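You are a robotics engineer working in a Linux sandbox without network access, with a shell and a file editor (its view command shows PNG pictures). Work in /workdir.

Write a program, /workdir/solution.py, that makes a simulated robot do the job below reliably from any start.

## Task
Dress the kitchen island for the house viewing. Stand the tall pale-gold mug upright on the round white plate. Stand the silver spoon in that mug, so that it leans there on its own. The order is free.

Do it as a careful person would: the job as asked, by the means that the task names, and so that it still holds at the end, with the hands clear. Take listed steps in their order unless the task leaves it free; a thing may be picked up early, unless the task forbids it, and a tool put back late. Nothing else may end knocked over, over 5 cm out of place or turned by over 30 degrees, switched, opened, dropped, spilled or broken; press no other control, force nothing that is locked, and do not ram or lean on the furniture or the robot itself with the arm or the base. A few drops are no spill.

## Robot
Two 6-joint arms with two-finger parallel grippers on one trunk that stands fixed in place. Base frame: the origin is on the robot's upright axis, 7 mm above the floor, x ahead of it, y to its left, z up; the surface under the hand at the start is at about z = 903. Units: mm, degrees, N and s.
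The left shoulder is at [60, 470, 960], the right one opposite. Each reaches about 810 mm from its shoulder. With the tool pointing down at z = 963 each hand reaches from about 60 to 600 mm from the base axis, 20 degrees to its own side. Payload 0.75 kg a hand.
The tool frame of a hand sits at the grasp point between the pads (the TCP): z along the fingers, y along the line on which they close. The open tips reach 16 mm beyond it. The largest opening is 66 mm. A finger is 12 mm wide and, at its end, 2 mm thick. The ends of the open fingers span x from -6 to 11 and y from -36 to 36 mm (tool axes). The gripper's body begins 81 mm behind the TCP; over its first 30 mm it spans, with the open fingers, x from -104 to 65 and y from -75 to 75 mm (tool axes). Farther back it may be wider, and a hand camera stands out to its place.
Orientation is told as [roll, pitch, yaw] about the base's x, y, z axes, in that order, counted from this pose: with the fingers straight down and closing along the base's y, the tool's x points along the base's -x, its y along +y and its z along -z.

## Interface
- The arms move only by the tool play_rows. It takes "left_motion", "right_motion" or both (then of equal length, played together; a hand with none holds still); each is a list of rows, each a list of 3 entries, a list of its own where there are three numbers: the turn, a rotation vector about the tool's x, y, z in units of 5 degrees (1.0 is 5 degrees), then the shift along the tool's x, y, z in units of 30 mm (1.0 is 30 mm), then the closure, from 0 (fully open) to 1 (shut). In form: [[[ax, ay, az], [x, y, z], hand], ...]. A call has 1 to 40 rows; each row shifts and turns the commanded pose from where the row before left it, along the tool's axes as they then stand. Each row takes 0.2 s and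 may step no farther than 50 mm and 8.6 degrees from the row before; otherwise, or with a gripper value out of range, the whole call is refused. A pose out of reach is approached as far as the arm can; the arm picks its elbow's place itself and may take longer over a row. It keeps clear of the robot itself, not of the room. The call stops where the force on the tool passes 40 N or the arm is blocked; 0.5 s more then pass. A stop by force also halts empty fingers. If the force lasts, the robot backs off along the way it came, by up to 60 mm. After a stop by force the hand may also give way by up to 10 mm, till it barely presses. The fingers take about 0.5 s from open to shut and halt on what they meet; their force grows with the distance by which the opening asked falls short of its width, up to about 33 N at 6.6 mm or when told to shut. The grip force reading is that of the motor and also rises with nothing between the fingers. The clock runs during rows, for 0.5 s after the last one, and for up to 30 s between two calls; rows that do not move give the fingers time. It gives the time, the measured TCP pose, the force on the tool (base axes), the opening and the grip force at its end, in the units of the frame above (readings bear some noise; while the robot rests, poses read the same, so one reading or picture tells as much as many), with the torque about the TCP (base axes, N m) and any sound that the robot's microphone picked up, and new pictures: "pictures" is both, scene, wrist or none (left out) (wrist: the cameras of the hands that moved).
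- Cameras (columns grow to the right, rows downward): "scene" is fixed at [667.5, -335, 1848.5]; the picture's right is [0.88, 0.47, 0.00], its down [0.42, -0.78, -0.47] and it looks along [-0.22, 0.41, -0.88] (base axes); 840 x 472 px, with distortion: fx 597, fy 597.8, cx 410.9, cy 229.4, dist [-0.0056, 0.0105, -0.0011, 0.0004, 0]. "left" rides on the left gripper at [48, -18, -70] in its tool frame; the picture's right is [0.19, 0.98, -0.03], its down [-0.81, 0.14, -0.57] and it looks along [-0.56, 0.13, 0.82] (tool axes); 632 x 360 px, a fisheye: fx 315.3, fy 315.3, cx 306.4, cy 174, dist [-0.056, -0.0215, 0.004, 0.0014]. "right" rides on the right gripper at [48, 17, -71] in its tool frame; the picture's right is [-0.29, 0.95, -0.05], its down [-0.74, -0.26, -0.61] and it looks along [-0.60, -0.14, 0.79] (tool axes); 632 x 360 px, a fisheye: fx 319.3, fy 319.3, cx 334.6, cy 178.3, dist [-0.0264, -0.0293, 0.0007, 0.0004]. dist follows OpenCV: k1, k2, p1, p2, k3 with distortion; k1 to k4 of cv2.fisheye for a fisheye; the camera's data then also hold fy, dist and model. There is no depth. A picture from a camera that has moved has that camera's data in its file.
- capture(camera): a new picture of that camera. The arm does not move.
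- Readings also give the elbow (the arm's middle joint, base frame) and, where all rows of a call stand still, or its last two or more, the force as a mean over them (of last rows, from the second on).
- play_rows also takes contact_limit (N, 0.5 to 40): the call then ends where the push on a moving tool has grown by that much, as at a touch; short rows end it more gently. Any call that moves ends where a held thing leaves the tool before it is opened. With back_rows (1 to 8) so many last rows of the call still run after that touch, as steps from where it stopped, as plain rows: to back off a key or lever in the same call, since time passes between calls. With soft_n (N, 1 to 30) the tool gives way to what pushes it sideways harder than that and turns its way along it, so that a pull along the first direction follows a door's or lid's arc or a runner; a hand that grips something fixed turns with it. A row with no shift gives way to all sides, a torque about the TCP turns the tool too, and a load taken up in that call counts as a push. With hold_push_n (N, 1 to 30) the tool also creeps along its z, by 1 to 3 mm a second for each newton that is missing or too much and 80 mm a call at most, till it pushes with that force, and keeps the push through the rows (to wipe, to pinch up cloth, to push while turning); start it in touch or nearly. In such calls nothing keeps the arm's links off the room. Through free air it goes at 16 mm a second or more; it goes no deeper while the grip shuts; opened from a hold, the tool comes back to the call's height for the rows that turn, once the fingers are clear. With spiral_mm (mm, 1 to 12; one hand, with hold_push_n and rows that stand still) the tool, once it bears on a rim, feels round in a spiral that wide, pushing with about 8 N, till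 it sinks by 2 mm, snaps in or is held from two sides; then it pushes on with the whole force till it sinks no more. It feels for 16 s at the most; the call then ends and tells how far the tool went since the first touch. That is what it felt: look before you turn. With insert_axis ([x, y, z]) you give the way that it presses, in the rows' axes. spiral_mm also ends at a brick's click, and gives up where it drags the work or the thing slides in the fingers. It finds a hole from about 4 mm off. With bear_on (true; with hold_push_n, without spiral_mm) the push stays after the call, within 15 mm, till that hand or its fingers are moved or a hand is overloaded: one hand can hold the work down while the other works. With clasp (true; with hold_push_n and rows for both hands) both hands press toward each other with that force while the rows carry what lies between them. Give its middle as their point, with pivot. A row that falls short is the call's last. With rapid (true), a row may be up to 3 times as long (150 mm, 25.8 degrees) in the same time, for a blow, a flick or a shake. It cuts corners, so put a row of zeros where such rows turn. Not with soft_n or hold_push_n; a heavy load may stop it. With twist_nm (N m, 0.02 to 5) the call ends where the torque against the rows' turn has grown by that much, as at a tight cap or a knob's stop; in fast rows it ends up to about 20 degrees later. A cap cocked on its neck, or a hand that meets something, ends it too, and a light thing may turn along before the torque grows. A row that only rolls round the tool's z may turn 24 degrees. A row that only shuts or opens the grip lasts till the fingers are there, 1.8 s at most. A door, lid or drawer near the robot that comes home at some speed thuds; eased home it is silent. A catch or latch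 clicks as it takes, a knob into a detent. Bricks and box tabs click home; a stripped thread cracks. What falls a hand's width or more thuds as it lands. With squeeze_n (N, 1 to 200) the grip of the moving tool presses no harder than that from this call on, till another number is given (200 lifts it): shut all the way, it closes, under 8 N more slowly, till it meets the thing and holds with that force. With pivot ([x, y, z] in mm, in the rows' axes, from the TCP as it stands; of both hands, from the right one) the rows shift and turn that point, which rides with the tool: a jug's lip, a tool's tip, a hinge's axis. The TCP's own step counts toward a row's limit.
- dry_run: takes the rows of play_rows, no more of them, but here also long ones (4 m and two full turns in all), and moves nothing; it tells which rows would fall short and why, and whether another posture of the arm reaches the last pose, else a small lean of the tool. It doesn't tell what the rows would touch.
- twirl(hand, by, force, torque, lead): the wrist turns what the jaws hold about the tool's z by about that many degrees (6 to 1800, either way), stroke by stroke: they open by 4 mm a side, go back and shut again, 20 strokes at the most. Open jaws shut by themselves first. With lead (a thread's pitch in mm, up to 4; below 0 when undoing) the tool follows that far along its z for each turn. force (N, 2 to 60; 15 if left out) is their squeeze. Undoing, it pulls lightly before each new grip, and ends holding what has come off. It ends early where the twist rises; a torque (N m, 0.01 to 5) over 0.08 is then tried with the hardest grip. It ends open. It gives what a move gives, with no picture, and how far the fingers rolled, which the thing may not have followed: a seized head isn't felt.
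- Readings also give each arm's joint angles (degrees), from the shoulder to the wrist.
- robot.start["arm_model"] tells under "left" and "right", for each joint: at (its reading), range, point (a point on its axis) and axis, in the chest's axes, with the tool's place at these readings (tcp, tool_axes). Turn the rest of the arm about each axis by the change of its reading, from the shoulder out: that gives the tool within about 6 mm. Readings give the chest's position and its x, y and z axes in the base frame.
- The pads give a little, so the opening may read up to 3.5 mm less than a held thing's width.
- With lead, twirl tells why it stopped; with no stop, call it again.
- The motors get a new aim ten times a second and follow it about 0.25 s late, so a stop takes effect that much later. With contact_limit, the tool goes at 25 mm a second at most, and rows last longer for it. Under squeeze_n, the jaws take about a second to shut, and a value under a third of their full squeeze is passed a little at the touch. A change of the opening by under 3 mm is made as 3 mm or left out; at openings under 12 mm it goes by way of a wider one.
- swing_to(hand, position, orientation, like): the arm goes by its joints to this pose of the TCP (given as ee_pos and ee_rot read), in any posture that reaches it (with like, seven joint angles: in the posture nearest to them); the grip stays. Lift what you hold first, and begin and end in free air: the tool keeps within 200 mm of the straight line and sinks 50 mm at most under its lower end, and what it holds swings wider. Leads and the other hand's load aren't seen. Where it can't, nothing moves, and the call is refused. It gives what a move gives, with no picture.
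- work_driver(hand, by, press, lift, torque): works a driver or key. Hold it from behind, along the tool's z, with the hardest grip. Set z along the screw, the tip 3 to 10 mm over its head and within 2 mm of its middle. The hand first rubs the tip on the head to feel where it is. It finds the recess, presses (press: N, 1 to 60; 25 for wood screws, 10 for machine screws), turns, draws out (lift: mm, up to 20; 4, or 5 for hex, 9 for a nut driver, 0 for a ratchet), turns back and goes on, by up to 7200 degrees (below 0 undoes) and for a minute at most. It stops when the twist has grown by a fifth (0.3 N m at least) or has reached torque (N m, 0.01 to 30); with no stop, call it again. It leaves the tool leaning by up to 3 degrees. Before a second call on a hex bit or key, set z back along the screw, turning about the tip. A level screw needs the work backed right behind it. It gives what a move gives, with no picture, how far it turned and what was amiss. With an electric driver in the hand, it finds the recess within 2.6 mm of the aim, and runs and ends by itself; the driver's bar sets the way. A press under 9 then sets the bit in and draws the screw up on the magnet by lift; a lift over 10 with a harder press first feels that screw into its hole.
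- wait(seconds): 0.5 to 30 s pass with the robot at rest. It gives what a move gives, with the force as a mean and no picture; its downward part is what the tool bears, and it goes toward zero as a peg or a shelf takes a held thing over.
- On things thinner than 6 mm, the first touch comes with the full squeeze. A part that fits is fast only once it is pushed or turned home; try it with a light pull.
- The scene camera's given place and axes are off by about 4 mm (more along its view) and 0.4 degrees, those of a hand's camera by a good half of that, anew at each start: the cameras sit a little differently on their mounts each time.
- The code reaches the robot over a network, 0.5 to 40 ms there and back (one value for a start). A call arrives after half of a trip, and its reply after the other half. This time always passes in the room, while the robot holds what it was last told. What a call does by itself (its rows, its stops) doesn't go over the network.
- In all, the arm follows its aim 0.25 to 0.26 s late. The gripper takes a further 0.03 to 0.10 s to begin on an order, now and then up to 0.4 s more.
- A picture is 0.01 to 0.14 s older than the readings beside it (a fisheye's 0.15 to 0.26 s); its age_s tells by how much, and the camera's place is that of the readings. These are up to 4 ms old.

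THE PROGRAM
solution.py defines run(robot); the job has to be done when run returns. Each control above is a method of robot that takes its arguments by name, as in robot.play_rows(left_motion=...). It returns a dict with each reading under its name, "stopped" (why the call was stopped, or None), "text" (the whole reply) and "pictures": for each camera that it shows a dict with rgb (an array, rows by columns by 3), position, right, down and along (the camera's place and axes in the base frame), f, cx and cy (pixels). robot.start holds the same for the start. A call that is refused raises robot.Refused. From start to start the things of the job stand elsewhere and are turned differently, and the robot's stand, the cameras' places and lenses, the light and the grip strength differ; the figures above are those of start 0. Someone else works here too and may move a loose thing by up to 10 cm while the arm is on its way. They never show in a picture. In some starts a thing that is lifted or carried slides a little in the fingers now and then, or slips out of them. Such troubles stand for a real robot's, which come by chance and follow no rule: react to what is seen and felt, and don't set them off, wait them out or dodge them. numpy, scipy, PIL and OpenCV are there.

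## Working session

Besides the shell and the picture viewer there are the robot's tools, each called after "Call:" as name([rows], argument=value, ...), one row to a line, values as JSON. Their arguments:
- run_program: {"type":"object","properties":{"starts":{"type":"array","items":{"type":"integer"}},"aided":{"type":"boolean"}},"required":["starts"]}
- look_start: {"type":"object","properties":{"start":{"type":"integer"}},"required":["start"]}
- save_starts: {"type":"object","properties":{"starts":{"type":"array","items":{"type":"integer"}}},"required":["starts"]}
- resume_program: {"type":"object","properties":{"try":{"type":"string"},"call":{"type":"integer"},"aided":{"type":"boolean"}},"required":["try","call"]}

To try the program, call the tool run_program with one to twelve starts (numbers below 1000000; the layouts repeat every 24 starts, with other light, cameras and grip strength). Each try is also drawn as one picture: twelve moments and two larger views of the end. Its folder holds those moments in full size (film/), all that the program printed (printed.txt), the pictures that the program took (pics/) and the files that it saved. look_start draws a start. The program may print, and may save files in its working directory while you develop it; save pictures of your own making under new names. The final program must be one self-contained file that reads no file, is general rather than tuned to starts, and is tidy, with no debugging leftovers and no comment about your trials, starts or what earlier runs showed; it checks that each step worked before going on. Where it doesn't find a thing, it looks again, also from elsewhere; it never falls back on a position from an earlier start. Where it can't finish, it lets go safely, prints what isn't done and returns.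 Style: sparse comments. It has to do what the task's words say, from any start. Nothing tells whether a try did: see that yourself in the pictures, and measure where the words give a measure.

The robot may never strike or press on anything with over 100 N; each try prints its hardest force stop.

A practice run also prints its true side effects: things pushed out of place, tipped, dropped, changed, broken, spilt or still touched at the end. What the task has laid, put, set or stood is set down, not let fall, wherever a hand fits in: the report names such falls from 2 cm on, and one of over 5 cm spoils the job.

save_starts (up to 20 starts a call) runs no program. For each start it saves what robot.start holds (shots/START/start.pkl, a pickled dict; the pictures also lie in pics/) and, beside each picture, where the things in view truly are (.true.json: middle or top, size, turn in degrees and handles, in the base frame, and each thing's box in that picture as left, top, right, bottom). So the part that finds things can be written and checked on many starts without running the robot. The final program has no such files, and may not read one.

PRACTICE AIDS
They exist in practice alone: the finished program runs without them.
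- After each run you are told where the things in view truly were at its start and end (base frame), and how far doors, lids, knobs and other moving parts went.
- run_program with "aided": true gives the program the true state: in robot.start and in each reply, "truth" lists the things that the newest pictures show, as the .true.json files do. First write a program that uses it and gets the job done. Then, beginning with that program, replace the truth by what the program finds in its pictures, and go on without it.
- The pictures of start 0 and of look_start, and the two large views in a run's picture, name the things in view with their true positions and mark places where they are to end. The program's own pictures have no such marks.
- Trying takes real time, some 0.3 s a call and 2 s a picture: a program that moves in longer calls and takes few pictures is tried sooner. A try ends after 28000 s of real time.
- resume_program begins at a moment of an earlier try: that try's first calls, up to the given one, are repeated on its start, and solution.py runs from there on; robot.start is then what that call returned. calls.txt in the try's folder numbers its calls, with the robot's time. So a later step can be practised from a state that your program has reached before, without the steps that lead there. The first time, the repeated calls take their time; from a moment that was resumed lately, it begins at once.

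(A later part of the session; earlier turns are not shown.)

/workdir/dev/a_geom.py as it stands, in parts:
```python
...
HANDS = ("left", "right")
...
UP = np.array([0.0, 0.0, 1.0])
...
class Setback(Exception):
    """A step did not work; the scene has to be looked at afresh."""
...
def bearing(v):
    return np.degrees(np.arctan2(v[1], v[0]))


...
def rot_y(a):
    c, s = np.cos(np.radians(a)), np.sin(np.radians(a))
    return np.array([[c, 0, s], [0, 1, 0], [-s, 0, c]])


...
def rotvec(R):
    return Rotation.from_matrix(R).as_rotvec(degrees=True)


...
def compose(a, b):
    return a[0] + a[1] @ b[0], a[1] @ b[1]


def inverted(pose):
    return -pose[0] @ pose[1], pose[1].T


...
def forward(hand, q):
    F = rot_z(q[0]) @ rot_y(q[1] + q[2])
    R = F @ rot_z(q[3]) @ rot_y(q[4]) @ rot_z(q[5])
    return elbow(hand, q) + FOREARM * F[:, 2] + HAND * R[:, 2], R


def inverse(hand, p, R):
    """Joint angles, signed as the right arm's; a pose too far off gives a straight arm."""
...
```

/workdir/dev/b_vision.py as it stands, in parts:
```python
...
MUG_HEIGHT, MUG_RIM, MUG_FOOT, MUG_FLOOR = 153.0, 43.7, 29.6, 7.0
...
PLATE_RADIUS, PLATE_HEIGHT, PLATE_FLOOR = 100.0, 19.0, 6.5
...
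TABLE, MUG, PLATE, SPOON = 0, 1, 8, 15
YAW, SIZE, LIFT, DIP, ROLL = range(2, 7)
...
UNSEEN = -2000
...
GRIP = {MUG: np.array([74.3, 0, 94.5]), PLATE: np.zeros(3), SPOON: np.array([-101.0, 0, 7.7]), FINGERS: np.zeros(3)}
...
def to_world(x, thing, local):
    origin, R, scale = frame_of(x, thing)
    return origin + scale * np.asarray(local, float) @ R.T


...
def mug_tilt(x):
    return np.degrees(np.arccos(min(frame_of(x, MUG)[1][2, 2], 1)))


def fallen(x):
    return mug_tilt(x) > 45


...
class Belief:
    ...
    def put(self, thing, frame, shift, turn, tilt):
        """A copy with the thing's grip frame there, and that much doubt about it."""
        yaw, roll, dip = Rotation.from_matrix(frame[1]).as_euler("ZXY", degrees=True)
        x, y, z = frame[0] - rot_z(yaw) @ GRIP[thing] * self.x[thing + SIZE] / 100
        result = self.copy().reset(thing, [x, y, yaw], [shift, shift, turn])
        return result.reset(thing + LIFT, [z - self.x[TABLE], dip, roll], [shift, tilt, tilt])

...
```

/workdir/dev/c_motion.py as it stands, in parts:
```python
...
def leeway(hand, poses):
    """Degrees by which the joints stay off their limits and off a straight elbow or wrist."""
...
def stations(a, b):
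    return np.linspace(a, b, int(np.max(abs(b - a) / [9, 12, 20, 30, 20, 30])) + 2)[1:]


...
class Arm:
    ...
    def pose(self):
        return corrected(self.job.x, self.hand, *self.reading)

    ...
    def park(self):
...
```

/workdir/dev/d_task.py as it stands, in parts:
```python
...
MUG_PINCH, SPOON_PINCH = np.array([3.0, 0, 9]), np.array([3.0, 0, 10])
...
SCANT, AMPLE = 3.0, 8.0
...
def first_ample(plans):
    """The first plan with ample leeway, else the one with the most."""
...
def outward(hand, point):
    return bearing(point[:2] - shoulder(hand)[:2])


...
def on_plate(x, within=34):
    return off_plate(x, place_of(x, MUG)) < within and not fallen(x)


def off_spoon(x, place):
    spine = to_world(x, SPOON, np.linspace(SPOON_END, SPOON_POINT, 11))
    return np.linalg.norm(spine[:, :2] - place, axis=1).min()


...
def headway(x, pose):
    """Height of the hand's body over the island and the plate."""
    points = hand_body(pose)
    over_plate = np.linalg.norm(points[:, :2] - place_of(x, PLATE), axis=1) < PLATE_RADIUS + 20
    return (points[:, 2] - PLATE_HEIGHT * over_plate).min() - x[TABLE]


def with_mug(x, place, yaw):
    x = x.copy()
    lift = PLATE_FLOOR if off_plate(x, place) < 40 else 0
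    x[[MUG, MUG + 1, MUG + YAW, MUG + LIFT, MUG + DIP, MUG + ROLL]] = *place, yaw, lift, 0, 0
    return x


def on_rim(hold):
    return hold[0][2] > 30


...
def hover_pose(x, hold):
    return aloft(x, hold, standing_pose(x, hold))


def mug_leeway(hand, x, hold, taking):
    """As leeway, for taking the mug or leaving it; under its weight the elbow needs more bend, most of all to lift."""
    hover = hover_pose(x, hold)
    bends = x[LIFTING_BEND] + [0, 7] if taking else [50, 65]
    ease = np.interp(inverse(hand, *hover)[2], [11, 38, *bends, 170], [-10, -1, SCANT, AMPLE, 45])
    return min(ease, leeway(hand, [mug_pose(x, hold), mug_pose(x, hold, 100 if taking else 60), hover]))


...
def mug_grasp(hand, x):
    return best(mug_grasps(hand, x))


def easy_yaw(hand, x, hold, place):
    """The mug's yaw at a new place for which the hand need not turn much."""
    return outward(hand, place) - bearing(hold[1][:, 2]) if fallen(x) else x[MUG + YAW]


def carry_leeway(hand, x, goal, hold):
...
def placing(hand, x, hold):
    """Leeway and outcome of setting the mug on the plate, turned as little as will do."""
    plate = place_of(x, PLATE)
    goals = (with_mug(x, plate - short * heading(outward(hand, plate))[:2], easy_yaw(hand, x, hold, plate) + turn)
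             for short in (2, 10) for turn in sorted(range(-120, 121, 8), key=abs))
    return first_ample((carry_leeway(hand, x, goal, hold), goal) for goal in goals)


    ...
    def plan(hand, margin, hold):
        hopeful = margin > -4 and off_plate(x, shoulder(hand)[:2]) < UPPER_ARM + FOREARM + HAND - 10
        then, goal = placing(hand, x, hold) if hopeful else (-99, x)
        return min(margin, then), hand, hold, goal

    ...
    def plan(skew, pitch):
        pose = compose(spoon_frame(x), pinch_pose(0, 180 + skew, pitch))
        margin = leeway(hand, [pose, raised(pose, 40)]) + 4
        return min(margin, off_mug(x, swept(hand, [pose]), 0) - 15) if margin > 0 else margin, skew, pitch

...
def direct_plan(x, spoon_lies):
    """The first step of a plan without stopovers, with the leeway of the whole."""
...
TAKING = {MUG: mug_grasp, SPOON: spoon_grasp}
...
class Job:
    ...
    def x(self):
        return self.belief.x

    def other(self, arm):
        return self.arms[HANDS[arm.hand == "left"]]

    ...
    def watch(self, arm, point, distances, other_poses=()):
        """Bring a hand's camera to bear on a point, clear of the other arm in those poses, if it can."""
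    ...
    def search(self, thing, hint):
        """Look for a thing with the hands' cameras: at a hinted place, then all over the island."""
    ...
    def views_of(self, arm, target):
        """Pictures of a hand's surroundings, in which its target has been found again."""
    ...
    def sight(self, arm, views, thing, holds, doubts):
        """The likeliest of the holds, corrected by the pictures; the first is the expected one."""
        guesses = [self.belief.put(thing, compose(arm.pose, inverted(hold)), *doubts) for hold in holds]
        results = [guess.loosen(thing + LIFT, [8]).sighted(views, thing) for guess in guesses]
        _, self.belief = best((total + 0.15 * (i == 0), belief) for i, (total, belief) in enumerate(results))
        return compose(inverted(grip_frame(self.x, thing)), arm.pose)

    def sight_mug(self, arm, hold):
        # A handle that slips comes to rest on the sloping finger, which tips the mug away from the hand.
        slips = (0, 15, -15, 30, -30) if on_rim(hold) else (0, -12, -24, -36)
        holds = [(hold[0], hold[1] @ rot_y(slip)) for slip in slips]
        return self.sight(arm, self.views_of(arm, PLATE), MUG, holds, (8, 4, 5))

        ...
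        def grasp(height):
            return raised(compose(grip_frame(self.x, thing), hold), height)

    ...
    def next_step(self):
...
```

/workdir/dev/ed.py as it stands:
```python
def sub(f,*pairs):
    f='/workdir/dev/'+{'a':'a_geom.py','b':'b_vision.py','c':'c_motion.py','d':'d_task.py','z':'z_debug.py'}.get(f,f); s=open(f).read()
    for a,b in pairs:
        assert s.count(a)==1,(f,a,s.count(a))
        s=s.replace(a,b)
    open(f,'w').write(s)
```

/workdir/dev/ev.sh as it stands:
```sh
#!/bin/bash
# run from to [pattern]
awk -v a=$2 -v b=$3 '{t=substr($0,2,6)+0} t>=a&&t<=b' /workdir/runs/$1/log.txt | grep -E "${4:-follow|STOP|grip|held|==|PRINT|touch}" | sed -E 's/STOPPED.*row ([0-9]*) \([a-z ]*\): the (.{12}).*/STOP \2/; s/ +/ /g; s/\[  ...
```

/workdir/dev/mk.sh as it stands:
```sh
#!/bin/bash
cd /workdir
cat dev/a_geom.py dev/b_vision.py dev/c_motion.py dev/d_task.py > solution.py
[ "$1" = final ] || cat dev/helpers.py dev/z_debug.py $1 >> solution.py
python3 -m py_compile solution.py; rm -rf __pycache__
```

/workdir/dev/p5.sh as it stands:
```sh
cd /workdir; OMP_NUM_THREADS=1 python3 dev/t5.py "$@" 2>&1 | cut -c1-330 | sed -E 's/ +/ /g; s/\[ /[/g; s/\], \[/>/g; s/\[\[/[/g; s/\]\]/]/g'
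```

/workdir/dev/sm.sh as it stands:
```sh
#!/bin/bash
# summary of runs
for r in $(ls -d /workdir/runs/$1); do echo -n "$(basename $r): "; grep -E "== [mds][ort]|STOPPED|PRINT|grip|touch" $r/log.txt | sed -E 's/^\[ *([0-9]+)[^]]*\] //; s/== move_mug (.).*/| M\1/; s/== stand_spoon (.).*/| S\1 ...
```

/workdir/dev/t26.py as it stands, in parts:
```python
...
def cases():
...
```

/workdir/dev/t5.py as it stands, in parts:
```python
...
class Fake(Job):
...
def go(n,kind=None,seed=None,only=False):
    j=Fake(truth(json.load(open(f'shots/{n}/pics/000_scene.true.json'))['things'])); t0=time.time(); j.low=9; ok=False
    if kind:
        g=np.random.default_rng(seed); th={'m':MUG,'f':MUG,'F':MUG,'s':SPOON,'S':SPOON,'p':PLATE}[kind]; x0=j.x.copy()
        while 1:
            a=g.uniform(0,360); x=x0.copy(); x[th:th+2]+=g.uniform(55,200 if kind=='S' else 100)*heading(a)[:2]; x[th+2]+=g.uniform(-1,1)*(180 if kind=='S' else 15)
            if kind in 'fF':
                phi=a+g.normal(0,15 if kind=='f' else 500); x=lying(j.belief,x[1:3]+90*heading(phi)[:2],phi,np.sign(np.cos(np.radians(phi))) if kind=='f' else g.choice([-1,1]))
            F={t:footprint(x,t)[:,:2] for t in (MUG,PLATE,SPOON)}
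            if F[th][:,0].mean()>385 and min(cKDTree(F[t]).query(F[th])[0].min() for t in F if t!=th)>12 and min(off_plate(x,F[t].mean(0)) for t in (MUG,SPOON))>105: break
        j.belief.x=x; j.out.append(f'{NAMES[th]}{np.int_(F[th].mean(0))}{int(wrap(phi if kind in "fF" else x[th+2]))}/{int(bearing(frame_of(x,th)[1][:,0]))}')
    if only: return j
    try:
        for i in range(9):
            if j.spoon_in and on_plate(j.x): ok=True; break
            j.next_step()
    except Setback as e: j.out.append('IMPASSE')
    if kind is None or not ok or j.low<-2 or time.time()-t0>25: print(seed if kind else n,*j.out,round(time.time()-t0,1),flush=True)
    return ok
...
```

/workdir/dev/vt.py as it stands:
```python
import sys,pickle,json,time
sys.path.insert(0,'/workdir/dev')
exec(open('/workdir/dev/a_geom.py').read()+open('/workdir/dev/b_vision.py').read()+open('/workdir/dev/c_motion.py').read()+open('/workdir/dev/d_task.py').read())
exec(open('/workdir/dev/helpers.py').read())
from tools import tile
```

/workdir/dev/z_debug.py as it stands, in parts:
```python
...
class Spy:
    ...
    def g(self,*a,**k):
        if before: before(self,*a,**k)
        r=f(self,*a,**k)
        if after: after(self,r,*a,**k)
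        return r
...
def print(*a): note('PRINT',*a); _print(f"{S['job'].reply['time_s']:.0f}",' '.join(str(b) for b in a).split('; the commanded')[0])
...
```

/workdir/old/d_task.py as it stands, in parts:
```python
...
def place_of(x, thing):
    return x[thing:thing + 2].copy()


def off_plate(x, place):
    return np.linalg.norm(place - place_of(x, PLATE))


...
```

```bash
cd /workdir; cat > /tmp/e.py <<'EOF'
import sys
sys.path.insert(0,'dev'); from ed import sub
sub('d',
('''def way_out(hold, back, aside=0.0):''','''def slipped(hold, angle):
    return hold[0], hold[1] @ rot_y(angle)


def way_out(hold, back, aside=0.0):'''),
("outward(hand, place) - bearing(hold[1][:, 2]) if fallen(x) else x[MUG + YAW]","outward(hand, place) + 90 - bearing(hold[1][:, 1]) if on_rim(hold) else x[MUG + YAW]"),
('''    if fallen(x):
        return min(margin, leeway(hand, route), *(headway(x, pose) - 12 for pose in route))
    tilt = np.degrees(np.arccos(min(1, *(R[2] @ hold[1][2] for _, R in route))))
    return min(margin, leeway(hand, route), 28 - tilt)
''','''    if on_rim(hold):
        # A rim tends to slip into line with the fingers, which takes more reach.
        spare = mug_leeway(hand, goal, slipped(hold, 25 * fallen(x)), False)
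        margin = min(margin, max(spare, 1 + spare / 10))
        return min(margin, leeway(hand, route), *(headway(x, pose) - 12 for pose in route))
    tilt = np.degrees(np.arccos(min(1, *(R[2] @ hold[1][2] for _, R in route))))
    return min(margin, leeway(hand, route), 28 + mug_tilt(x) - tilt)
'''),
('''def stopover_plans(x, spoon_lies, ground):
    """Leeway, hand, hold and outcome of first moving the mug to a free spot, nearest spots first."""
    places = np.mgrid[ground[0][0]:ground[1][0]:35, ground[0][1]:ground[1][1]:35].reshape(2, -1).T
''','''def landings(x, grasps, spoon_lies, ground):
    """Leeway, hand, hold and outcome of carrying the mug to a free spot, nearest spots first."""
    places = np.mgrid[ground[0][0]:ground[1][0]:35, ground[0][1]:ground[1][1]:35].reshape(2, -1).T
    for place in sorted(places, key=lambda place: np.linalg.norm(place - place_of(x, MUG))):
        if off_plate(x, place) < x[PLATE + SIZE] / 100 * PLATE_RADIUS + 52 or spoon_lies and off_spoon(x, place) < 75:
            continue
        for turn, (hand, hold) in product((0, -20, 20, -45, 45, -80, 80), grasps):
            goal = with_mug(x, place, easy_yaw(hand, x, hold, place) + turn)
            yield carry_leeway(hand, x, goal, hold), hand, hold, goal


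def stopover_plans(x, spoon_lies, ground):
    """The landings that can be made, each with the leeway of what follows it."""
'''),
('''    for place in sorted(places, key=lambda place: np.linalg.norm(place - place_of(x, MUG))):
        if off_plate(x, place) < x[PLATE + SIZE] / 100 * PLATE_RADIUS + 52 or spoon_lies and off_spoon(x, place) < 75:
            continue
        for turn, (hand, hold) in product((0, -20, 20, -45, 45, -80, 80), grasps):
            goal = with_mug(x, place, easy_yaw(hand, x, hold, place) + turn)
            if carry_leeway(hand, x, goal, hold) > needed - 1:
                then = max(mug_grasp(h, goal)[0] for h in HANDS) if fallen(x) else direct_plan(goal, spoon_lies)[0]
                yield then + 2, hand, hold, goal
''','''    for margin, hand, hold, goal in landings(x, grasps, spoon_lies, ground):
        if fallen(x) and margin > -1:
            yield min(margin, max(mug_grasp(h, goal)[0] for h in HANDS) + 2), hand, hold, goal
        elif not fallen(x) and margin > needed - 1:
            yield direct_plan(goal, spoon_lies)[0] + 2, hand, hold, goal
'''),
('''    def sight_mug(self, arm, hold):
        # A handle that slips comes to rest on the sloping finger, which tips the mug away from the hand.
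        slips = (0, 15, -15, 30, -30) if on_rim(hold) else (0, -12, -24, -36)
        holds = [(hold[0], hold[1] @ rot_y(slip)) for slip in slips]
        return self.sight(arm, self.views_of(arm, PLATE), MUG, holds, (8, 4, 5))
''','''    def sight_mug(self, arm, grasp, hold):
        self.belief = self.belief.put(MUG, compose(arm.pose, inverted(hold)), 8, 4, 5)
        if self.other(arm).parked:
            self.watch(self.other(arm), to_world(self.x, MUG, 60 * UP), (280, 340, 420, 520, 640))
        # A handle that slips comes to rest on the sloping finger, which tips the mug away from the hand.
        slips = (0, 15, -15, 30, 45) if on_rim(grasp) else (0, -12, -24, -36)
        return self.sight(arm, self.views_of(arm, PLATE), MUG, [slipped(grasp, slip) for slip in slips], (8, 4, 5))
'''),
('''        hold, offset = grasp, place_of(goal, MUG) - place_of(goal, PLATE)
''','''        hold = planned = grasp
'''),
("for attempt in range(4):","for _ in range(5):"),
('''            self.belief = self.belief.put(MUG, compose(arm.pose, inverted(hold)), 8, 4, 5)
            if attempt == 0:
                self.watch(self.other(arm), to_world(self.x, MUG, 60 * UP), (280, 340, 420, 520, 640))
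            hold = self.sight_mug(arm, grasp)
            if on_plate(goal) and off_plate(self.x, place_of(goal, PLATE)) > 15:
                margin, goal = placing(arm.hand, self.x, hold)
                offset = place_of(goal, MUG) - place_of(goal, PLATE)
                if margin < 0:
                    raise Setback("the plate has been moved out of reach")
            else:
                goal = with_mug(self.x, place_of(self.x, PLATE) + offset, goal[MUG + YAW])
''','''            hold = self.sight_mug(arm, grasp, hold)
            shift = place_of(self.x, PLATE) - place_of(goal, PLATE)
            margin, expected = (mug_leeway(arm.hand, goal, h, False) for h in (hold, planned))
            if np.linalg.norm(shift) > 15 or margin < min(expected - SCANT, 2):
                goal, planned = self.new_goal(arm, hold, on_plate(goal)), hold
            else:
                goal = with_mug(self.x, place_of(goal, MUG) + shift, goal[MUG + YAW])
'''),
("        if np.linalg.norm(miss) > 22:","        if np.linalg.norm(miss) > 22 or tilt > 15:"),
('''    def carry_mug(self, arm, grasp, goal):''','''    def new_goal(self, arm, hold, for_plate):
        """A place that the mug can reach as it now sits in the fingers."""
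        self.other(arm).park()
        margin, goal = placing(arm.hand, self.x, hold) if for_plate else (-99, None)
        if margin < (SCANT if on_rim(hold) else -1):
            margin, *_, goal = first_ample(landings(self.x, [(arm.hand, hold)], self.spoon_lies, self.ground))
        if margin < -1:
            raise Setback("the mug cannot be stood up as it sits in the fingers")
        return goal

    def carry_mug(self, arm, grasp, goal):'''),
("places.min(0) - [70, 80], places.max(0) + [0, 80]","places.min(0) - [70, 185], places.max(0) + [0, 185]"),
('''        if plan[0] < np.clip(max(mug_grasp(hand, self.x)[0] for hand in HANDS) - 1, 0, SCANT):''',
'''        if lying == MUG or plan[0] < np.clip(max(mug_grasp(hand, self.x)[0] for hand in HANDS) - 1, 0, SCANT):'''),
)
EOF
python3 /tmp/e.py; cat dev/ed.py; grep -n "def landings" -A32 dev/d_task.py; dev/p5.sh | cut -c1-200
```

```text
def sub(f,*pairs):
    f='/workdir/dev/'+{'a':'a_geom.py','b':'b_vision.py','c':'c_motion.py','d':'d_task.py','z':'z_debug.py'}.get(f,f); s=open(f).read()
    for a,b in pairs:
        assert s.count(a)==1,(f,a,s.count(a))
        s=s.replace(a,b)
    open(f,'w').write(s)
268:def landings(x, grasps, spoon_lies, ground):
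269-    """Leeway, hand, hold and outcome of carrying the mug to a free spot, nearest spots first."""
270-    places = np.mgrid[ground[0][0]:ground[1][0]:35, ground[0][1]:ground[1][1]:35].reshape(2, -1).T
271-    for place in sorted(places, key=lambda place: np.linalg.norm(place - place_of(x, MUG))):
272-        if off_plate(x, place) < x[PLATE + SIZE] / 100 * PLATE_RADIUS + 52 or spoon_lies and off_spoon(x, place) < 75:
273-            continue
274-        for turn, (hand, hold) in product((0, -20, 20, -45, 45, -80, 80), grasps):
275-            goal = with_mug(x, place, easy_yaw(hand, x, hold, place) + turn)
276-            yield carry_leeway(hand, x, goal, hold), hand, hold, goal
277-
278-
279-def stopover_plans(x, spoon_lies, ground):
280-    """The landings that can be made, each with the leeway of what follows it."""
281-    grasps = [(hand, *grasp) for hand in HANDS for grasp in mug_grasps(hand, x)]
282-    needed = max(min(max(grasp[1] for grasp in grasps) - 1, AMPLE), -3)
283-    grasps = [(hand, hold) for hand, margin, hold in grasps if margin > needed][:3]
284-    for margin, hand, hold, goal in landings(x, grasps, spoon_lies, ground):
285-        if fallen(x) and margin > -1:
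286-            yield min(margin, max(mug_grasp(h, goal)[0] for h in HANDS) + 2), hand, hold, goal
287-        elif not fallen(x) and margin > needed - 1:
288-            yield direct_plan(goal, spoon_lies)[0] + 2, hand, hold, goal
289-
290-
291-def drag_grasp(hand, x, thing):
292-    """Leeway and hold of a hand that pinches the handle of a lying thing from above, as steeply as it can."""
293-    point, axes = grip_frame(x, thing)
294-    bar = axes[:, 2 if thing == MUG else 0]
295-
296-    def plan(pitch, aside, side):
297-        along = aim(outward(hand, point) + aside, pitch)[:, 2]
298-        across = side * unit(np.cross(bar, along))
299-        R = np.c_[np.cross(across, along), across, along]
300-        pose = point - R @ SPOON_PINCH, R
0 l22:mug[469 154 91](10,18)e[125, 97>118, 85] r:spoon[16 0 112][8 -15 19]e[65, 49] l13:mug[695 99 91](14,8)e[122, 102>65, 86] 17.6
1 l22:mug[474 147 92](16,19)e[116, 90>115, 85] r:spoon[18 0 112][10 -15 19]e[70, 53] l13:mug[676 78 84](16,9)e[119, 100>68, 91] 3.7
2 l13:mug[480 -22 110](8,6)e[72, 85>60, 77] r13:mug[707 -213 102](11,9)e[78, -91>68, -93] r:spoon[18 0 112][12 15 10]e[71, 60] 0.5
3 l22:mug[541 -56 73](20,9)e[109, 82>66, 65] r:spoon[29 0 112][8 -15 10]e[95, 77] 0.0
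4 l22:mug[462 146 97](13,20)e[123, 88>113, 80] r:spoon[9 0 118][9 15 24]e[48, 58] l13:mug[697 105 89](18,8)e[117, 93>65, 85] 20.3
5 l22:mug[457 70 130](18,8)e[103, 87>65, 64] r22:mug[688 -101 146](5,7)e[66, -62>60, 59] r:spoon[21 0 112][12 -15 19]e[77, 58] 4.9
6 l22:mug[465 168 91](11,17)e[124, 95>119, 86] r:spoon[16 0 112][11 -15 24]e[66, 55] l22:mug[649 79 91](15,9)e[119, 86>67, 68] 5.8
7 l22:mug[490 147 93](16,20)e[117, 86>112, 83] r:spoon[19 0 112][11 -15 24]e[73, 56] l22:mug[658 71 85](18,8)e[112, 83>65, 63] 0.5
8 l32:mug[416 70 136](17,7)e[94, 62>62, 53] r22:mug[672 -77 144](9,7)e[77, -70>62, 56] r:spoon[26 0 112][12 -15 19]e[87, 59] 2.3
9 l22:mug[429 87 135](17,10)e[113, 86>70, 62] r22:mug[661 -59 151](6,7)e[68, -60>61, 60] r:spoon[23 0 112][12 -15 19]e[81, 57] 6.2
10 l13:mug[458 55 130](19,7)e[105, 109>62, 73] r22:mug[682 -84 146](8,6)e[71, -65>59, 57] r:spoon[22 0 112][11 -15 19]e[78, 56] 2.5
11 l22:mug[449 72 129](17,10)e[104, 89>70, 64] r13:mug[678 -132 105](9,7)e[72, -94>60, -84] r:spoon[23 0 112][12 -15 10]e[82, 57] 2.5
12 l22:mug[596 -3 72](17,9)e[111, 88>67, 62] r:spoon[23 0 112][8 -15 10]e[81, 55] 0.0
13 l22:mug[688 448 79](15,8)e[117, -88>83, -71] l:spoon[10 0 96][11 -30 10]e[54, 79] 0.0
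14 l13:mug[635 -31 73](15,4)e[118, 105>54, 77] r:spoon[25 0 112][13 -15 19]e[85, 59] 0.2
15 l22:mug[610 9 70](16,8)e[99, 84>65, 53] r:spoon[15 0 112][9 -15 19]e[64, 56] 0.1
16 l13:mug[616 -2 76](16,9)e[111, 114>67, 86] r:spoon[23 0 112][11 -15 19]e[80, 56] 0.1
17 l13:mug[443 -12 114](17,8)e[95, 90>63, 76] r22:mug[695 -120 138](10,7)e[77, -72>62, 49] r:spoon[19 0 112][11 -15 19]e[72, 58] 3.7
18 l22:mug[470 70 131](15,7)e[89, 79>62, 65] r13:mug[676 -226 99](9,12)e[73, -98>78, -102] r:spoon[27 0 112][11 -15 10]e[89, 74] 0.8
19 l22:mug[420 92 133](19,12)e[109, 84>75, 62] r13:mug[655 -130 109](8,10)e[72, -92>69, -91] r:spoon[26 0 112][12 -15 10]e[88, 60] 1.9
20 l22:mug[460 -3 111](18,8)e[96, 77>65, 68] r22:mug[677 -89 143](6,6)e[68, -69>62, 52] r:spoon[24 0 112][12 -15 19]e[84, 57] 3.3
21 l22:mug[480 10 112](17,9)e[95, 78>67, 68] r13:mug[660 -141 104](7,9)e[69, -88>67, -90] r:spoon[26 0 112][10 -15 10]e[88, 64] 0.9
22 l22:mug[533 79 94](14,18)e[118, 92>92, 78] r:spoon[10 0 118][10 15 19]e[51, 54] 0.1
23 l22:mug[576 -3 88](20,9)e[103, 82>66, 70] r:spoon[8 0 118][8 -15 10]e[46, 53] 0.0
```

```bash
cd /workdir; sed -i 's/\[70,80\]/[70,185]/; s/\[0,80\]/[0,185]/; s/if kind is None or not ok/if kind is None or os.environ.get("ALL") or not ok/; 1a import os' dev/t5.py; time ALL=1 dev/p5.sh 24 f | sed -E 's/[rl]:spoon[^e]*e\[[^]]*\]/S/' | cut -c1-220
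```

```text
0 mug[402 137]-129/143 l40:mug[434 224 188](19,15)e[100, 80>110, -20] l22:mug[434 154 188](15,16)e[127, -79>122, -84] S l13:mug[695 99 212](13,9)e[126, -99>66, -88] 4.7
2 mug[593 126]57/144 l:dragmug[555 106 92] l40:mug[480 152 100](15,9)e[89, -94>95, 16] l22:mug[480 47 120](21,9)e[110, 79>67, 67] r13:mug[699 -216 96](6,8)e[68, -88>66, -89] S 3.8
3 mug[608 172]22/109 l:dragmug[625 210 107] l40:mug[535 243 92](15,10)e[89, -94>96, -21] l22:mug[541 -56 76](14,8)e[117, 92>65, 66] S 1.4
4 mug[441 73]-107/164 r60:mug[427 -168 -8](11,8)e[79, 73>86, -21] r13:mug[427 -63 11](18,8)e[98, 87>64, 79] S l13:mug[697 105 51](8,3)e[70, -87>51, -69] 3.2
5 mug[710 182]7/94 l:dragmug[593 224 117] l40:mug[562 280 67](14,9)e[87, -38>95, -22] l40:mug[492 35 112](9,7)e[97, -21>61, 49] l22:mug[457 70 132](8,7)e[71, 69>62, 64] r22:mug[688 -101 140](6,7)e[68, -61>61, 52] S 7.2
6 mug[460 90]-94/177 r40:mug[430 -76 318](7,9)e[69, -10>94, 22] r:dragspoon[587 -114 66] r40:mug[430 63 273](8,7)e[96, 21>62, -47] S l13:mug[642 83 249](6,7)e[67, 80>63, 86] 1.4
1 mug[435 334]120/33 l40:mug[509 322 -96](18,12)e[122, -38>107, -19] l22:mug[509 112 -116](13,13)e[120, 97>97, 88] S l22:mug[676 78 -148](13,7)e[97, 88>61, -61] 34.0
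7 mug[406 342]128/40 l40:mug[490 322 233](20,15)e[120, -48>108, -19] l40:mug[420 182 253](7,18)e[118, -23>101, 47] S l13:mug[651 75 245](16,7)e[118, 102>61, 82] 12.8
8 mug[406 248]112/25 l40:mug[451 210 218](22,13)e[109, -48>107, -19] l40:mug[451 140 173](7,20)e[116, -27>99, -52] r13:mug[679 -73 149](7,8)e[69, 91>65, 88] S 0.9
10 mug[706 96]-11/75 IMPASSE 0.5
9 mug[653 216]30/118 l:dragmug[558 208 91] l40:mug[534 227 90](15,9)e[88, -86>94, -21] l22:mug[464 87 135](14,8)e[116, 92>64, 63] r13:mug[661 -59 143](7,7)e[70, -94>69, 93] S 4.4
12 mug[496 341]101/13 l40:mug[540 289 -53](20,10)e[103, -42>98, 17] l13:mug[590 1 -117](9,6)e[73, 79>59, 83] S 0.3
11 mug[677 257]38/125 l:dragmug[584 248 98] l40:mug[554 247 93](16,9)e[92, -91>94, -22] l13:mug[484 2 113](13,8)e[119, 116>64, 77] r13:mug[678 -132 105](9,7)e[74, -91>61, -85] S 5.7
14 mug[395 15]-121/151 r60:mug[559 -336 -68](20,4)e[109, 88>62, -30] r:dragspoon[489 -121 63] r22:mug[634 -43 -76](9,9)e[112, 96>67, -60] S 1.0
15 mug[451 79]-142/130 l40:mug[486 157 205](17,9)e[96, 85>95, 22] l22:mug[610 9 205](14,8)e[116, -90>65, -59] S 0.3
16 mug[410 75]-140/132 l40:mug[444 165 183](17,11)e[96, 82>100, -17] l13:mug[616 -2 199](17,8)e[121, -90>66, -85] S 0.3
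13 mug[649 733]28/115 l:dragmug[588 779 163] l40:mug[518 750 149](15,8)e[93, -97>93, -21] l22:mug[688 448 149](15,11)e[115, 91>74, 70] S 4.6
18 mug[402 165]127/39 l40:mug[470 140 198](21,9)e[116, -66>96, -17] l22:mug[435 140 178](15,21)e[117, -91>115, -79] r13:mug[676 -226 170](8,9)e[72, 92>68, 81] S 0.8
17 mug[566 212]65/152 l40:mug[513 197 87](14,9)e[86, -81>95, -21] l13:mug[443 57 132](12,7)e[121, 114>63, 72] r22:mug[695 -120 140](9,7)e[73, -64>62, 53] S 2.6
19 mug[447 296]103/16 l40:mug[525 267 243](19,10)e[100, -38>97, -17] l40:mug[420 127 288](6,4)e[104, 13>54, 49] r13:mug[655 -130 272](9,14)e[73, -87>83, -99] S 1.5
20 mug[457 230]105/18 l40:mug[495 206 235](18,9)e[98, -41>96, -16] l40:mug[460 101 190](7,20)e[103, 12>98, -45] r13:mug[677 -89 150](6,9)e[68, 83>68, 87] S 1.5
22 mug[435 356]122/35 l40:mug[491 334 -95](18,13)e[123, -38>110, -20] l22:mug[533 79 -103](12,11)e[123, 96>73, 72] S 0.4
23 mug[695 210]19/106 l:dragmug[591 208 104] l40:mug[540 218 90](18,9)e[97, -100>94, -22] l22:mug[576 -3 82](15,10)e[114, 93>69, 70] S 2.6
21 mug[653 17]-5/81 l:dragmug[466 8 79] l40:mug[445 80 72](15,8)e[88, -93>93, -22] l22:mug[445 45 117](15,12)e[113, 93>76, 67] r13:mug[660 -141 109](7,8)e[69, -88>73, -99] S 4.1
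f 0.9583333333333334
real	0m50.321s
user	1m39.263s
sys	0m0.041s
```

```bash
cd /workdir; cat > /tmp/e.py <<'EOF'
import sys
sys.path.insert(0,'dev'); from ed import sub
sub('d',
('''        if self.ground is None:
            places = np.array([place_of(self.x, thing) for thing in (MUG, PLATE, SPOON)[:2 + self.spoon_lies]])
            self.ground = places.min(0) - [70, 185], places.max(0) + [0, 185]
        things = (MUG, PLATE, SPOON)[:2 + self.spoon_lies]
        lying = MUG if fallen(self.x) else SPOON
        margin = max(TAKING[lying](hand, self.x)[0] for hand in HANDS) if lying in things else AMPLE
''','''        things = (MUG, PLATE, SPOON)[:2 + self.spoon_lies]
        if self.ground is None:
            places = np.array([place_of(self.x, thing) for thing in things])
            self.ground = places.min(0) - [70, 185], places.max(0) + [0, 185]
        lying = MUG if fallen(self.x) else SPOON
        cleared = self.x if lying == MUG or on_plate(self.x) else with_mug(self.x, [UNSEEN, 0], 0)
        margin = max(TAKING[lying](hand, cleared)[0] for hand in HANDS) if lying in things else AMPLE
'''))
EOF
python3 /tmp/e.py; time dev/p5.sh 48 fFms | sed -E 's/e\[[^]]*\]//g' | cut -c1-200; dev/mk.sh
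```

```text
1 mug[435 334]120/33 l40:mug[509 322 -96](18,12) l22:mug[509 112 -116](13,13) r:spoon[18 0 112][11 -15 19] l22:mug[676 78 -148](13,7) 35.5
10 mug[706 96]-11/75 IMPASSE 0.5
24 mug[429 403]116/28 l40:mug[504 364 -46](18,15) l22:mug[434 154 -126](13,7) r:spoon[16 0 112][12 15 19] l22:mug[695 99 -142](7,6) 43.1
28 mug[654 275]0/87 l:dragmug[618 272 110] l40:mug[567 286 98](17,8) l22:mug[462 146 98](15,21) r:spoon[9 0 118][9 15 24] l13:mug[697 105 82](19,9) 34.4
34 mug[739 148]8/95 IMPASSE 0.5
f 0.9583333333333334
4 mug[488 388]51/138 l40:mug[427 391 125](14,18) l22:mug[427 146 125](11,18) r:spoon[9 0 118][9 15 19] l13:mug[697 105 85](16,8) 32.4
6 mug[449 228]-96/-8 l40:mug[500 273 -56](13,10) l22:mug[465 168 -76](10,13) r:spoon[16 0 112][11 -15 24] l13:mug[642 83 -108](12,7) 25.1
13 mug[573 706]82/-4 IMPASSE 0.5
17 mug[623 58]34/-53 IMPASSE 0.5
23 mug[555 188]15/-71 IMPASSE 0.5
24 mug[551 360]25/-61 l:dragmug[500 259 40] l40:mug[504 259 6](14,9) l22:mug[539 84 26](8,11) r:spoon[16 0 112][10 -15 19] l22:mug[695 99 82](9,6) 29.2
28 mug[524 281]-36/-123 l:dragmug[540 319 -121] l40:mug[532 321 204](14,11) l22:mug[462 146 204](19,15) r:spoon[9 0 118][9 15 24] l13:mug[697 105 212](11,8) 39.1
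42 mug[617 10]28/-58 IMPASSE 0.7
F 0.9166666666666666
4 mug[570 226]111/111 l22:mug[462 146 111](19,22) r:spoon[9 0 118][9 15 24] l13:mug[697 105 87](22,8) 25.2
30 mug[507 317]78/78 l40:mug[465 168 78](2,14) r:spoon[16 0 112][11 -15 24] l22:mug[649 79 78](11,10) 30.2
m 1.0
28 spoon[603 -188]104/104 l22:mug[462 146 97](13,20) r:spoon[5 -24 118][5 -15 24] l13:mug[697 105 89](18,8) 50.2
s 1.0
real	7m15.889s
user	14m3.782s
sys	0m0.184s
```

Call:
resume_program(try="061_start142", call=22, aided=true)

```text
start 142: the program ran to its end; ended at 576 s after 149 calls; force stops 0; side effects: none; picture: runs/063_start142/film.png
truly, at the start (base frame, mm): latte mug middle [525.0, 250.0, 978.0], turned 94.0 degrees; side plate top [534.0, 78.0, 911.0], turned 3.0 degrees; spoon middle [555.0, -135.0, 914.0], turned 94.0 degrees; gold mug top [527.0, 234.0, 912.0], turned 94.0 degrees; side plate middle [534.0, 78.0, 915.0], turned 3.0 degrees; middle island unit drawer middle [548.0, 60.0, 782.0], slid to 0.0 (shut 0.0, open 475.0)
truly, at the end (base frame, mm): latte mug middle [521.0, 77.0, 985.0], turned 167.0 degrees; side plate top [534.0, 78.0, 911.0], turned 3.0 degrees; spoon middle [531.0, 51.0, 1009.0], turned 23.0 degrees; gold mug top [537.0, 73.0, 918.0], turned 167.0 degrees
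truly, parts that move: middle island unit drawer slides from 0 (shut) to 475 (open) mm: 0 at the start, 0 to 0 on the way, 0 at the end; far island unit drawer slides from 0 (shut) to 475 (open) mm: 0 at the start, 0 to 0 on the way, 0 at the end
576 Done.
t 575.9 calls 149 views 34
```

Call:
resume_program(try="061_start146", call=22, aided=true)

```text
start 146: the program ran to its end; ended at 435 s after 123 calls; force stops 0; side effects: none; picture: runs/064_start146/film.png
truly, at the start (base frame, mm): latte mug middle [550.0, -1.0, 980.0], turned 90.0 degrees; side plate top [709.0, -213.0, 914.0], turned 72.0 degrees; spoon middle [552.0, -387.0, 916.0], turned 90.0 degrees; gold mug top [550.0, -17.0, 914.0], turned 90.0 degrees; side plate middle [709.0, -213.0, 918.0], turned 72.0 degrees
truly, at the end (base frame, mm): latte mug middle [700.0, -201.0, 987.0], turned 103.0 degrees; side plate top [709.0, -213.0, 914.0], turned 72.0 degrees; spoon middle [721.0, -210.0, 1009.0], turned -164.0 degrees; gold mug top [703.0, -217.0, 921.0], turned 103.0 degrees
truly, parts that move: near island unit drawer slides from 0 (shut) to 475 (open) mm: 0 at the start, 0 to 0 on the way, 0 at the end
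435 Done.
t 435.2 calls 123 views 27
```

```bash
cd /workdir; mkdir -p old/v31; cp dev/[abcd]_*.py old/v31/; cat > dev/hm.sh <<'EOF'
#!/bin/bash
cd /workdir; grep -H "held mug" runs/$1/log.txt | sed -E 's/runs.([0-9]*_start[0-9]*).*held mug (\[[^]]*\]).*err(.*)/\1 \2 \3/' | sed -E 's/ +/ /g; s/([0-9])\.[0-9]?/\1/g' | cut -c1-90
EOF
chmod +x dev/hm.sh; dev/sm.sh '06[34]*'; dev/hm.sh '06[34]*'; dev/ev.sh 063_start142 110 215 | cut -c1-190 | head -36
```

```text
063_start142: | Ml t85 w6.5 h2 t0 | Ml t0 w9.7 h-0 t0 | Sr h0 w1.5 t0 <Done.> 
064_start146: | Mr t85 w5.3 h0 t1 | Mr t0 w9.4 h-0 t0 | Sr h9 w9.4 t0 <Done.> 
063_start142 [57, 67] [20 -3 12] slip [3 1 6] [-11 26 -1]
063_start142 [48, 59] [21 -9 -0] slip [2 4 3] [-12 27 -4]
063_start142 [86, 80] [-2 13 -0] slip [ 0 0 -2] [ 1 2 -0]
064_start146 [76, 74] [3 4 3 ] slip [ 9 -0 -1] [ 3 8 -4]
064_start146 [77, 68] [3 4 2] slip [ 7 -2 -1] [ 3 8 -4]
064_start146 [81, 75] [4 4 2 ] slip [ 0 1 -1 ] [ 1 -0 0]
[112 #7] l [455 415 1013] miss [-0 1 0] [0 0 -0] F [15 7 -4] w 65 q [17 22 97 -66 100 -141] L [2 1 -2 -1.]
[114 #9] l [453 377 1001] miss [0 0 -0] [0 0 -0] F [15 5 -3] w 65 q [12 21 100 -68 94 -140] L [2 2 -3 -2.]
[116 #11] grip left 31 31 0 mug[511 291 933] y49 t85 z865
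[118 #12] l [452 355 994] miss [-1 0 -0] [0 -0 -0] F [14 3 -4] w 31 q [9 20 103 -70 91 -138] L [2 1 -1 -1.] mug[511 291 933] y49 t85 z865
[120 #14] l [451 334 987] miss [1 0 1] [0 -0 -0] F [5 3 1] w 31 q [6 20 103 -71 88 -139] L [1 1 -5 -2.] mug[512 290 933] y48 t85 z865
[122 #15] grip left 0 6 33 mug[515 287 937] y43 t84 z874
[125 #16] l [451 334 1030] miss [3 2 -6] [0 0 0] F [1 -1 -13] w 6 q [6 17 101 -71 90 -145] L [5 8 -6 -4.] mug[517 292 968] y45 t81 z902
[128 #17] l [463 325 1026] miss [-1 -2 2] [-0 0 -0] F [6 2 -9] w 5 q [4 14 99 -67 84 -118] L [5 7 -7 -5.] mug[524 256 990] y20 t86 z940
[131 #18] l [473 315 1014] miss [-2 1 -1] [-0 -0 -0] F [16 1 -3] w 4 q [1 13 100 -64 77 -86] L [4 5 0 -2.] mug[523 234 983] y-12 t70 z895
[135 #19] l [483 306 994] miss [-0 -2 3] [-0 -0 -0] F [10 1 -1] w 4 q [-1 13 101 -62 68 -54] L [3 5 -2 -3.] mug[525 211 989] y-47 t67 z896
[138 #20] l [495 298 976] miss [1 1 0] [-0 -0 0] F [12 0 1] w 5 q [-3 13 103 -61 59 -20] L [3 5 -1 -2.] mug[513 200 984] y-117 t66 z896
[141 #21] l [506 290 1017] miss [-0 -1 -1] [0 -0 -0] F [1 0 -10] w 4 q [-6 9 99 -55 55 3] L [4 7 -2 -4.] mug[493 189 1000] y-150 t46 z898
[145 #22] l [517 282 1062] miss [0 1 -5] [0 0 -0] F [4 0 -9] w 5 q [-9 6 95 -49 51 28] L [6 11 -1 -2.] mug[497 201 1008] y-166 t27 z924
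[148 #23] l [527 274 1085] miss [-0 -0 0] [-0 0 0] F [1 0 -11] w 5 q [-11 4 94 -46 45 56] L [6 10 0 -1.] mug[517 213 1012] y173 t29 z914
[161 #25] r [331 55 1121] miss [0 1 -13] [-2 -0 -0] F [-7 -18 -8] w 65 q [64 23 56 -6 61 6] L [10 5 1 3.]
[161 #27] held mug [57, 67] [513 230 -55 95 70 -26 10] err [20 -3 12] slip [3 1 6] [-11 26 -1]
[166 #28] l [529 259 1091] miss [1 -0 -2] [-0 -0 0] F [-17 5 -11] w 4 q [-13 12 76 -33 64 42] L [9 12 0 -1.] mug[504 209 1017] y166 t16 z926
[173 #29] l [530 271 1089] miss [-0 -1 -0] [-0 -0 -0] F [-20 5 -14] w 4 q [-15 20 59 -21 82 27] L [8 11 1 2.] mug[492 233 1018] y168 t1 z944
[173 #31] held mug [48, 59] [502 238 -57 95 42 -1 1] err [21 -9 -0] slip [2 4 3] [-12 27 -4]
[178 #32] l [532 270 1069] miss [-2 1 -1] [0 0 -0] F [1 -1 3] w 4 q [-15 21 61 -21 82 28] L [7 11 4 3.] mug[487 236 998] y168 t2 z922
[180 #33] l [532 270 1065] miss [0 -0 -3] [0 0 -0] F [15 -3 3] w 4 q [-15 21 62 -21 81 28] L [7 11 4 3.] mug[491 233 992] y168 t2 z917
[182 #34] l [532 270 1061] miss [0 -0 3] [-0 -0 0] F [26 -6 4] w 4 q [-15 21 62 -22 80 28] L [7 11 4 3.] mug[491 232 994] y168 t1 z919
[183 #35] l [532 270 1057] miss [0 -0 3] [-0 -0 -0] F [26 -7 5] w 4 q [-15 21 63 -22 80 29] L [7 11 4 3.] mug[491 232 990] y168 t1 z915
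[184 #36] l [532 270 1053] miss [-0 -0 3] [-0 -0 0] F [24 -7 3] w 4 q [-15 21 64 -22 79 29] L [7 11 4 3.] mug[491 233 987] y168 t1 z912
[186 #37] l [532 270 1049] miss [0 0 0] [-0 0 0] F [7 -2 5] w 4 q [-15 21 65 -22 78 29] L [7 11 4 3.] mug[491 233 979] y168 t1 z904
[187 #38] l [532 270 1045] miss [0 0 4] [-0 -0 0] F [12 -2 10] w 4 q [-15 21 65 -22 78 29] L [7 11 4 3.] mug[491 233 979] y168 t1 z904
[189 #39] l [532 270 1041] miss [1 -0 8] [-0 -0 0] F [18 -2 12] w 4 q [-15 20 66 -22 76 30] L [7 11 4 3.] mug[492 233 980] y168 t2 z904
[189 #39] touch None 2.1
[190 #40] grip left 31 31 0 mug[490 233 978] y168 t0 z905
[192 #41] l [533 270 1044] miss [-3 -1 -4] [0 1 -0] F [16 -3 6] w 31 q [-15 20 68 -22 76 30] L [2 1 0 -2.] mug[490 233 978] y168 t0 z905
[194 #42] l [530 278 1064] miss [2 -0 0] [-0 -0 -0] F [1 -1 -8] w 31 q [-14 20 64 -22 78 30] L [2 2 0 -2.] mug[490 233 978] y168 t0 z905
[205 #44] l [519 312 1144] miss [1 0 -1] [0 0 0] F [-20 3 -13] w 31 q [-10 20 48 -23 95 27] L [8 5 -3 -9.] mug[490 233 978] y168 t0 z905
[205 #44] == survey
```

```bash
cd /workdir/dev; cat > t29.py <<'EOF'
from t26 import *
C=cases(); seen=set()
for c in C:
    if not on_rim(c['grasp']) or c['run'] in seen: continue
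    seen.add(c['run']); L=open(f"/workdir/runs/{c['run']}/log.txt").read().split('\n'); Q=[]
    for l in L:
        if re.search(r'grip \w+ 0 ',l): Q=[]; W=[]; w0=l.split(' 0 ')[1].split()[0]
        if 'follow '+c['hand'] in l: Q.append(np.array(re.search(r' q \[([^\]]*)\]',l)[1].split(),float))
        if f"view {c['vs'][0]} " in l: break
    com=compose(inverted(c['grasp']),((70*UP-GRIP[MUG])*.95,np.eye(3)))[0]-MUG_PINCH
    T=np.array([np.cross(com,-forward(c['hand'],q)[1][2]) for q in Q])
    print(c['run'],'w',w0,'pitch',round(np.degrees(np.arcsin(-c['grasp'][1][2,2]))),'slip',rotvec(c['grasp'][1].T@c['hold'][1]),'ty',T[:,1],'roll',Q[0][5],Q[-1][5])
EOF
OMP_NUM_THREADS=1 python3 t29.py
```

```text
051_start2 w 5.8 pitch 40 slip [5. 5. 3.] ty [-31. -33.  -6.   1.] roll -56.0 0.0
053_start129 w 5.8 pitch 40 slip [-2. 16. -9.] ty [-63. -72. -65. -44. -19.   1.   2.] roll -116.0 6.0
057_start136 w 7.0 pitch 40 slip [ 6. 11.  4.] ty [-20. -17. -14. -11. -10.  -6.  -1.] roll 16.0 -8.0
059_start21 w 5.9 pitch 40 slip [-0.  6. -3.] ty [-15. -15.   2.  10.   9.   3.] roll 23.0 26.0
060_start11 w 6.1 pitch 40 slip [-1.  7.  3.] ty [-68. -68. -63. -47. -29. -11.   1.] roll 150.0 2.0
060_start18 w 5.6 pitch 40 slip [ 4. 18.  6.] ty [-16. -14. -15. -10.  -4.  -1.   6.] roll 6.0 -3.0
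063_start142 w 6.5 pitch 40 slip [ 3. 28. -5.] ty [-19. -47. -64. -64. -50. -28.  -6.   6.] roll -145.0 56.0
064_start146 w 5.3 pitch 40 slip [-0.  9.  6.] ty [-17. -16.  -3.   7.   8.   2.] roll 19.0 -76.0
```

```bash
cd /workdir; cat > dev/t30.py <<'EOF'
from t5 import *
from multiprocessing import Pool
class Got(Exception): pass
def mm(s,h,hold,goal):
    x=s.x; ends=inverse(h,*hover_pose(x,hold)),inverse(h,*hover_pose(goal,hold))
    m=(70*UP-GRIP[MUG]-hold[0])@hold[1]
    T=[np.cross(m,-forward(h,q)[1][2])[1] for q in [ends[0],*stations(*ends)]]
    raise Got(T[0],min(T),max(T),mug_leeway(h,x,hold,True),ends[1][2],any('drag' in o for o in s.out))
Fake.move_mug=mm
def f(i,k):
    j=go(i%24,k,i,only=True); t=time.time()
    try:
        for _ in range(4): j.next_step()
    except Got as g: return (*g.args,time.time()-t)
    except Setback: return None
np.set_printoptions(precision=0,suppress=True,linewidth=220)
for k in 'fF':
    R=Pool(2).starmap(f,[(i,k) for i in range(48)],1); n=sum(r is None for r in R); R=np.array([r for r in R if r])
    print(k,'impasse',n,'drags',R[:,5].sum()); 
    for nm,c in (('t0',R[:,0]),('tmax',abs(R[:,1:3]).max(1)),('grasp',R[:,3]),('q3',R[:,4]),('time',R[:,6])): print(' ',nm,np.percentile(c,[0,10,25,50,75,90,100]))
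EOF
OMP_NUM_THREADS=1 python3 dev/t30.py; cat > /tmp/e.py <<'EOF'
import sys
sys.path.insert(0,'dev'); from ed import sub
sub('d',
('''def carry_leeway(hand, x, goal, hold):''','''def wring(hold, pose):
    """Lever of the mug's weight about the line on which the fingers close."""
    middle = (MUG_HEIGHT / 2 * UP - GRIP[MUG] - hold[0]) @ hold[1]
    return abs(np.cross(middle, pose[1][2])[1])


def carry_leeway(hand, x, goal, hold):'''),
("        margin = min(margin, max(spare, 1 + spare / 10))\n","        margin = min(margin, max(spare, 1 + spare / 10), *(10 - wring(hold, pose) / 18 for pose in route))\n"),
("key=lambda grasp: -min(grasp[0], 2 * AMPLE))[:3]","key=lambda grasp: -min(grasp[0], 1.5 * AMPLE))[:3]"))
EOF
python3 /tmp/e.py; OMP_NUM_THREADS=1 python3 dev/t30.py
```

```text
f impasse 2 drags 13.0
  t0 [-78. -69. -53. -28. -19. -18. -18.]
  tmax [18. 19. 20. 40. 74. 78. 79.]
  grasp [ 7. 11. 14. 17. 19. 21. 23.]
  q3 [ 62.  93.  95.  96. 102. 110. 123.]
  time [0. 0. 0. 0. 1. 4. 6.]
F impasse 4 drags 12.0
  t0 [-78. -75. -64. -46. -20. -19. -18.]
  tmax [18. 20. 39. 56. 76. 77. 80.]
  grasp [-1. 11. 13. 15. 18. 20. 22.]
  q3 [ 62.  93.  94.  96. 101. 111. 122.]
  time [0. 0. 0. 1. 1. 2. 6.]
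f impasse 2 drags 13.0
  t0 [-78. -61. -40. -20. -19. -18. -18.]
  tmax [18. 19. 20. 36. 56. 67. 78.]
  grasp [ 7. 11. 14. 16. 17. 20. 22.]
  q3 [ 62.  86.  93.  95. 101. 107. 123.]
  time [0. 0. 0. 2. 3. 4. 6.]
F impasse 4 drags 12.0
  t0 [-77. -67. -53. -37. -19. -19. -18.]
  tmax [18. 20. 25. 52. 61. 68. 77.]
  grasp [-1. 10. 12. 15. 17. 19. 22.]
  q3 [ 62.  92.  94.  96. 102. 109. 124.]
  time [0. 0. 1. 2. 3. 4. 7.]
```

```bash
cd /workdir && dev/mk.sh final && wc solution.py && cp solution.py old/final_v32.py && mkdir -p old/v32 && cp dev/[abcd]_*.py old/v32/ && awk 'length>120' solution.py | wc -l && python -m pyflakes solution.py 2>&1 | head; grep -n "debug\|DEBUG\|truth\|open(\|imwrite\|pickle" solution.py | head; grep -c "#" solution.py
```

```text
 1682  9676 78387 solution.py
0
python3.13: No module named pyflakes
18
```

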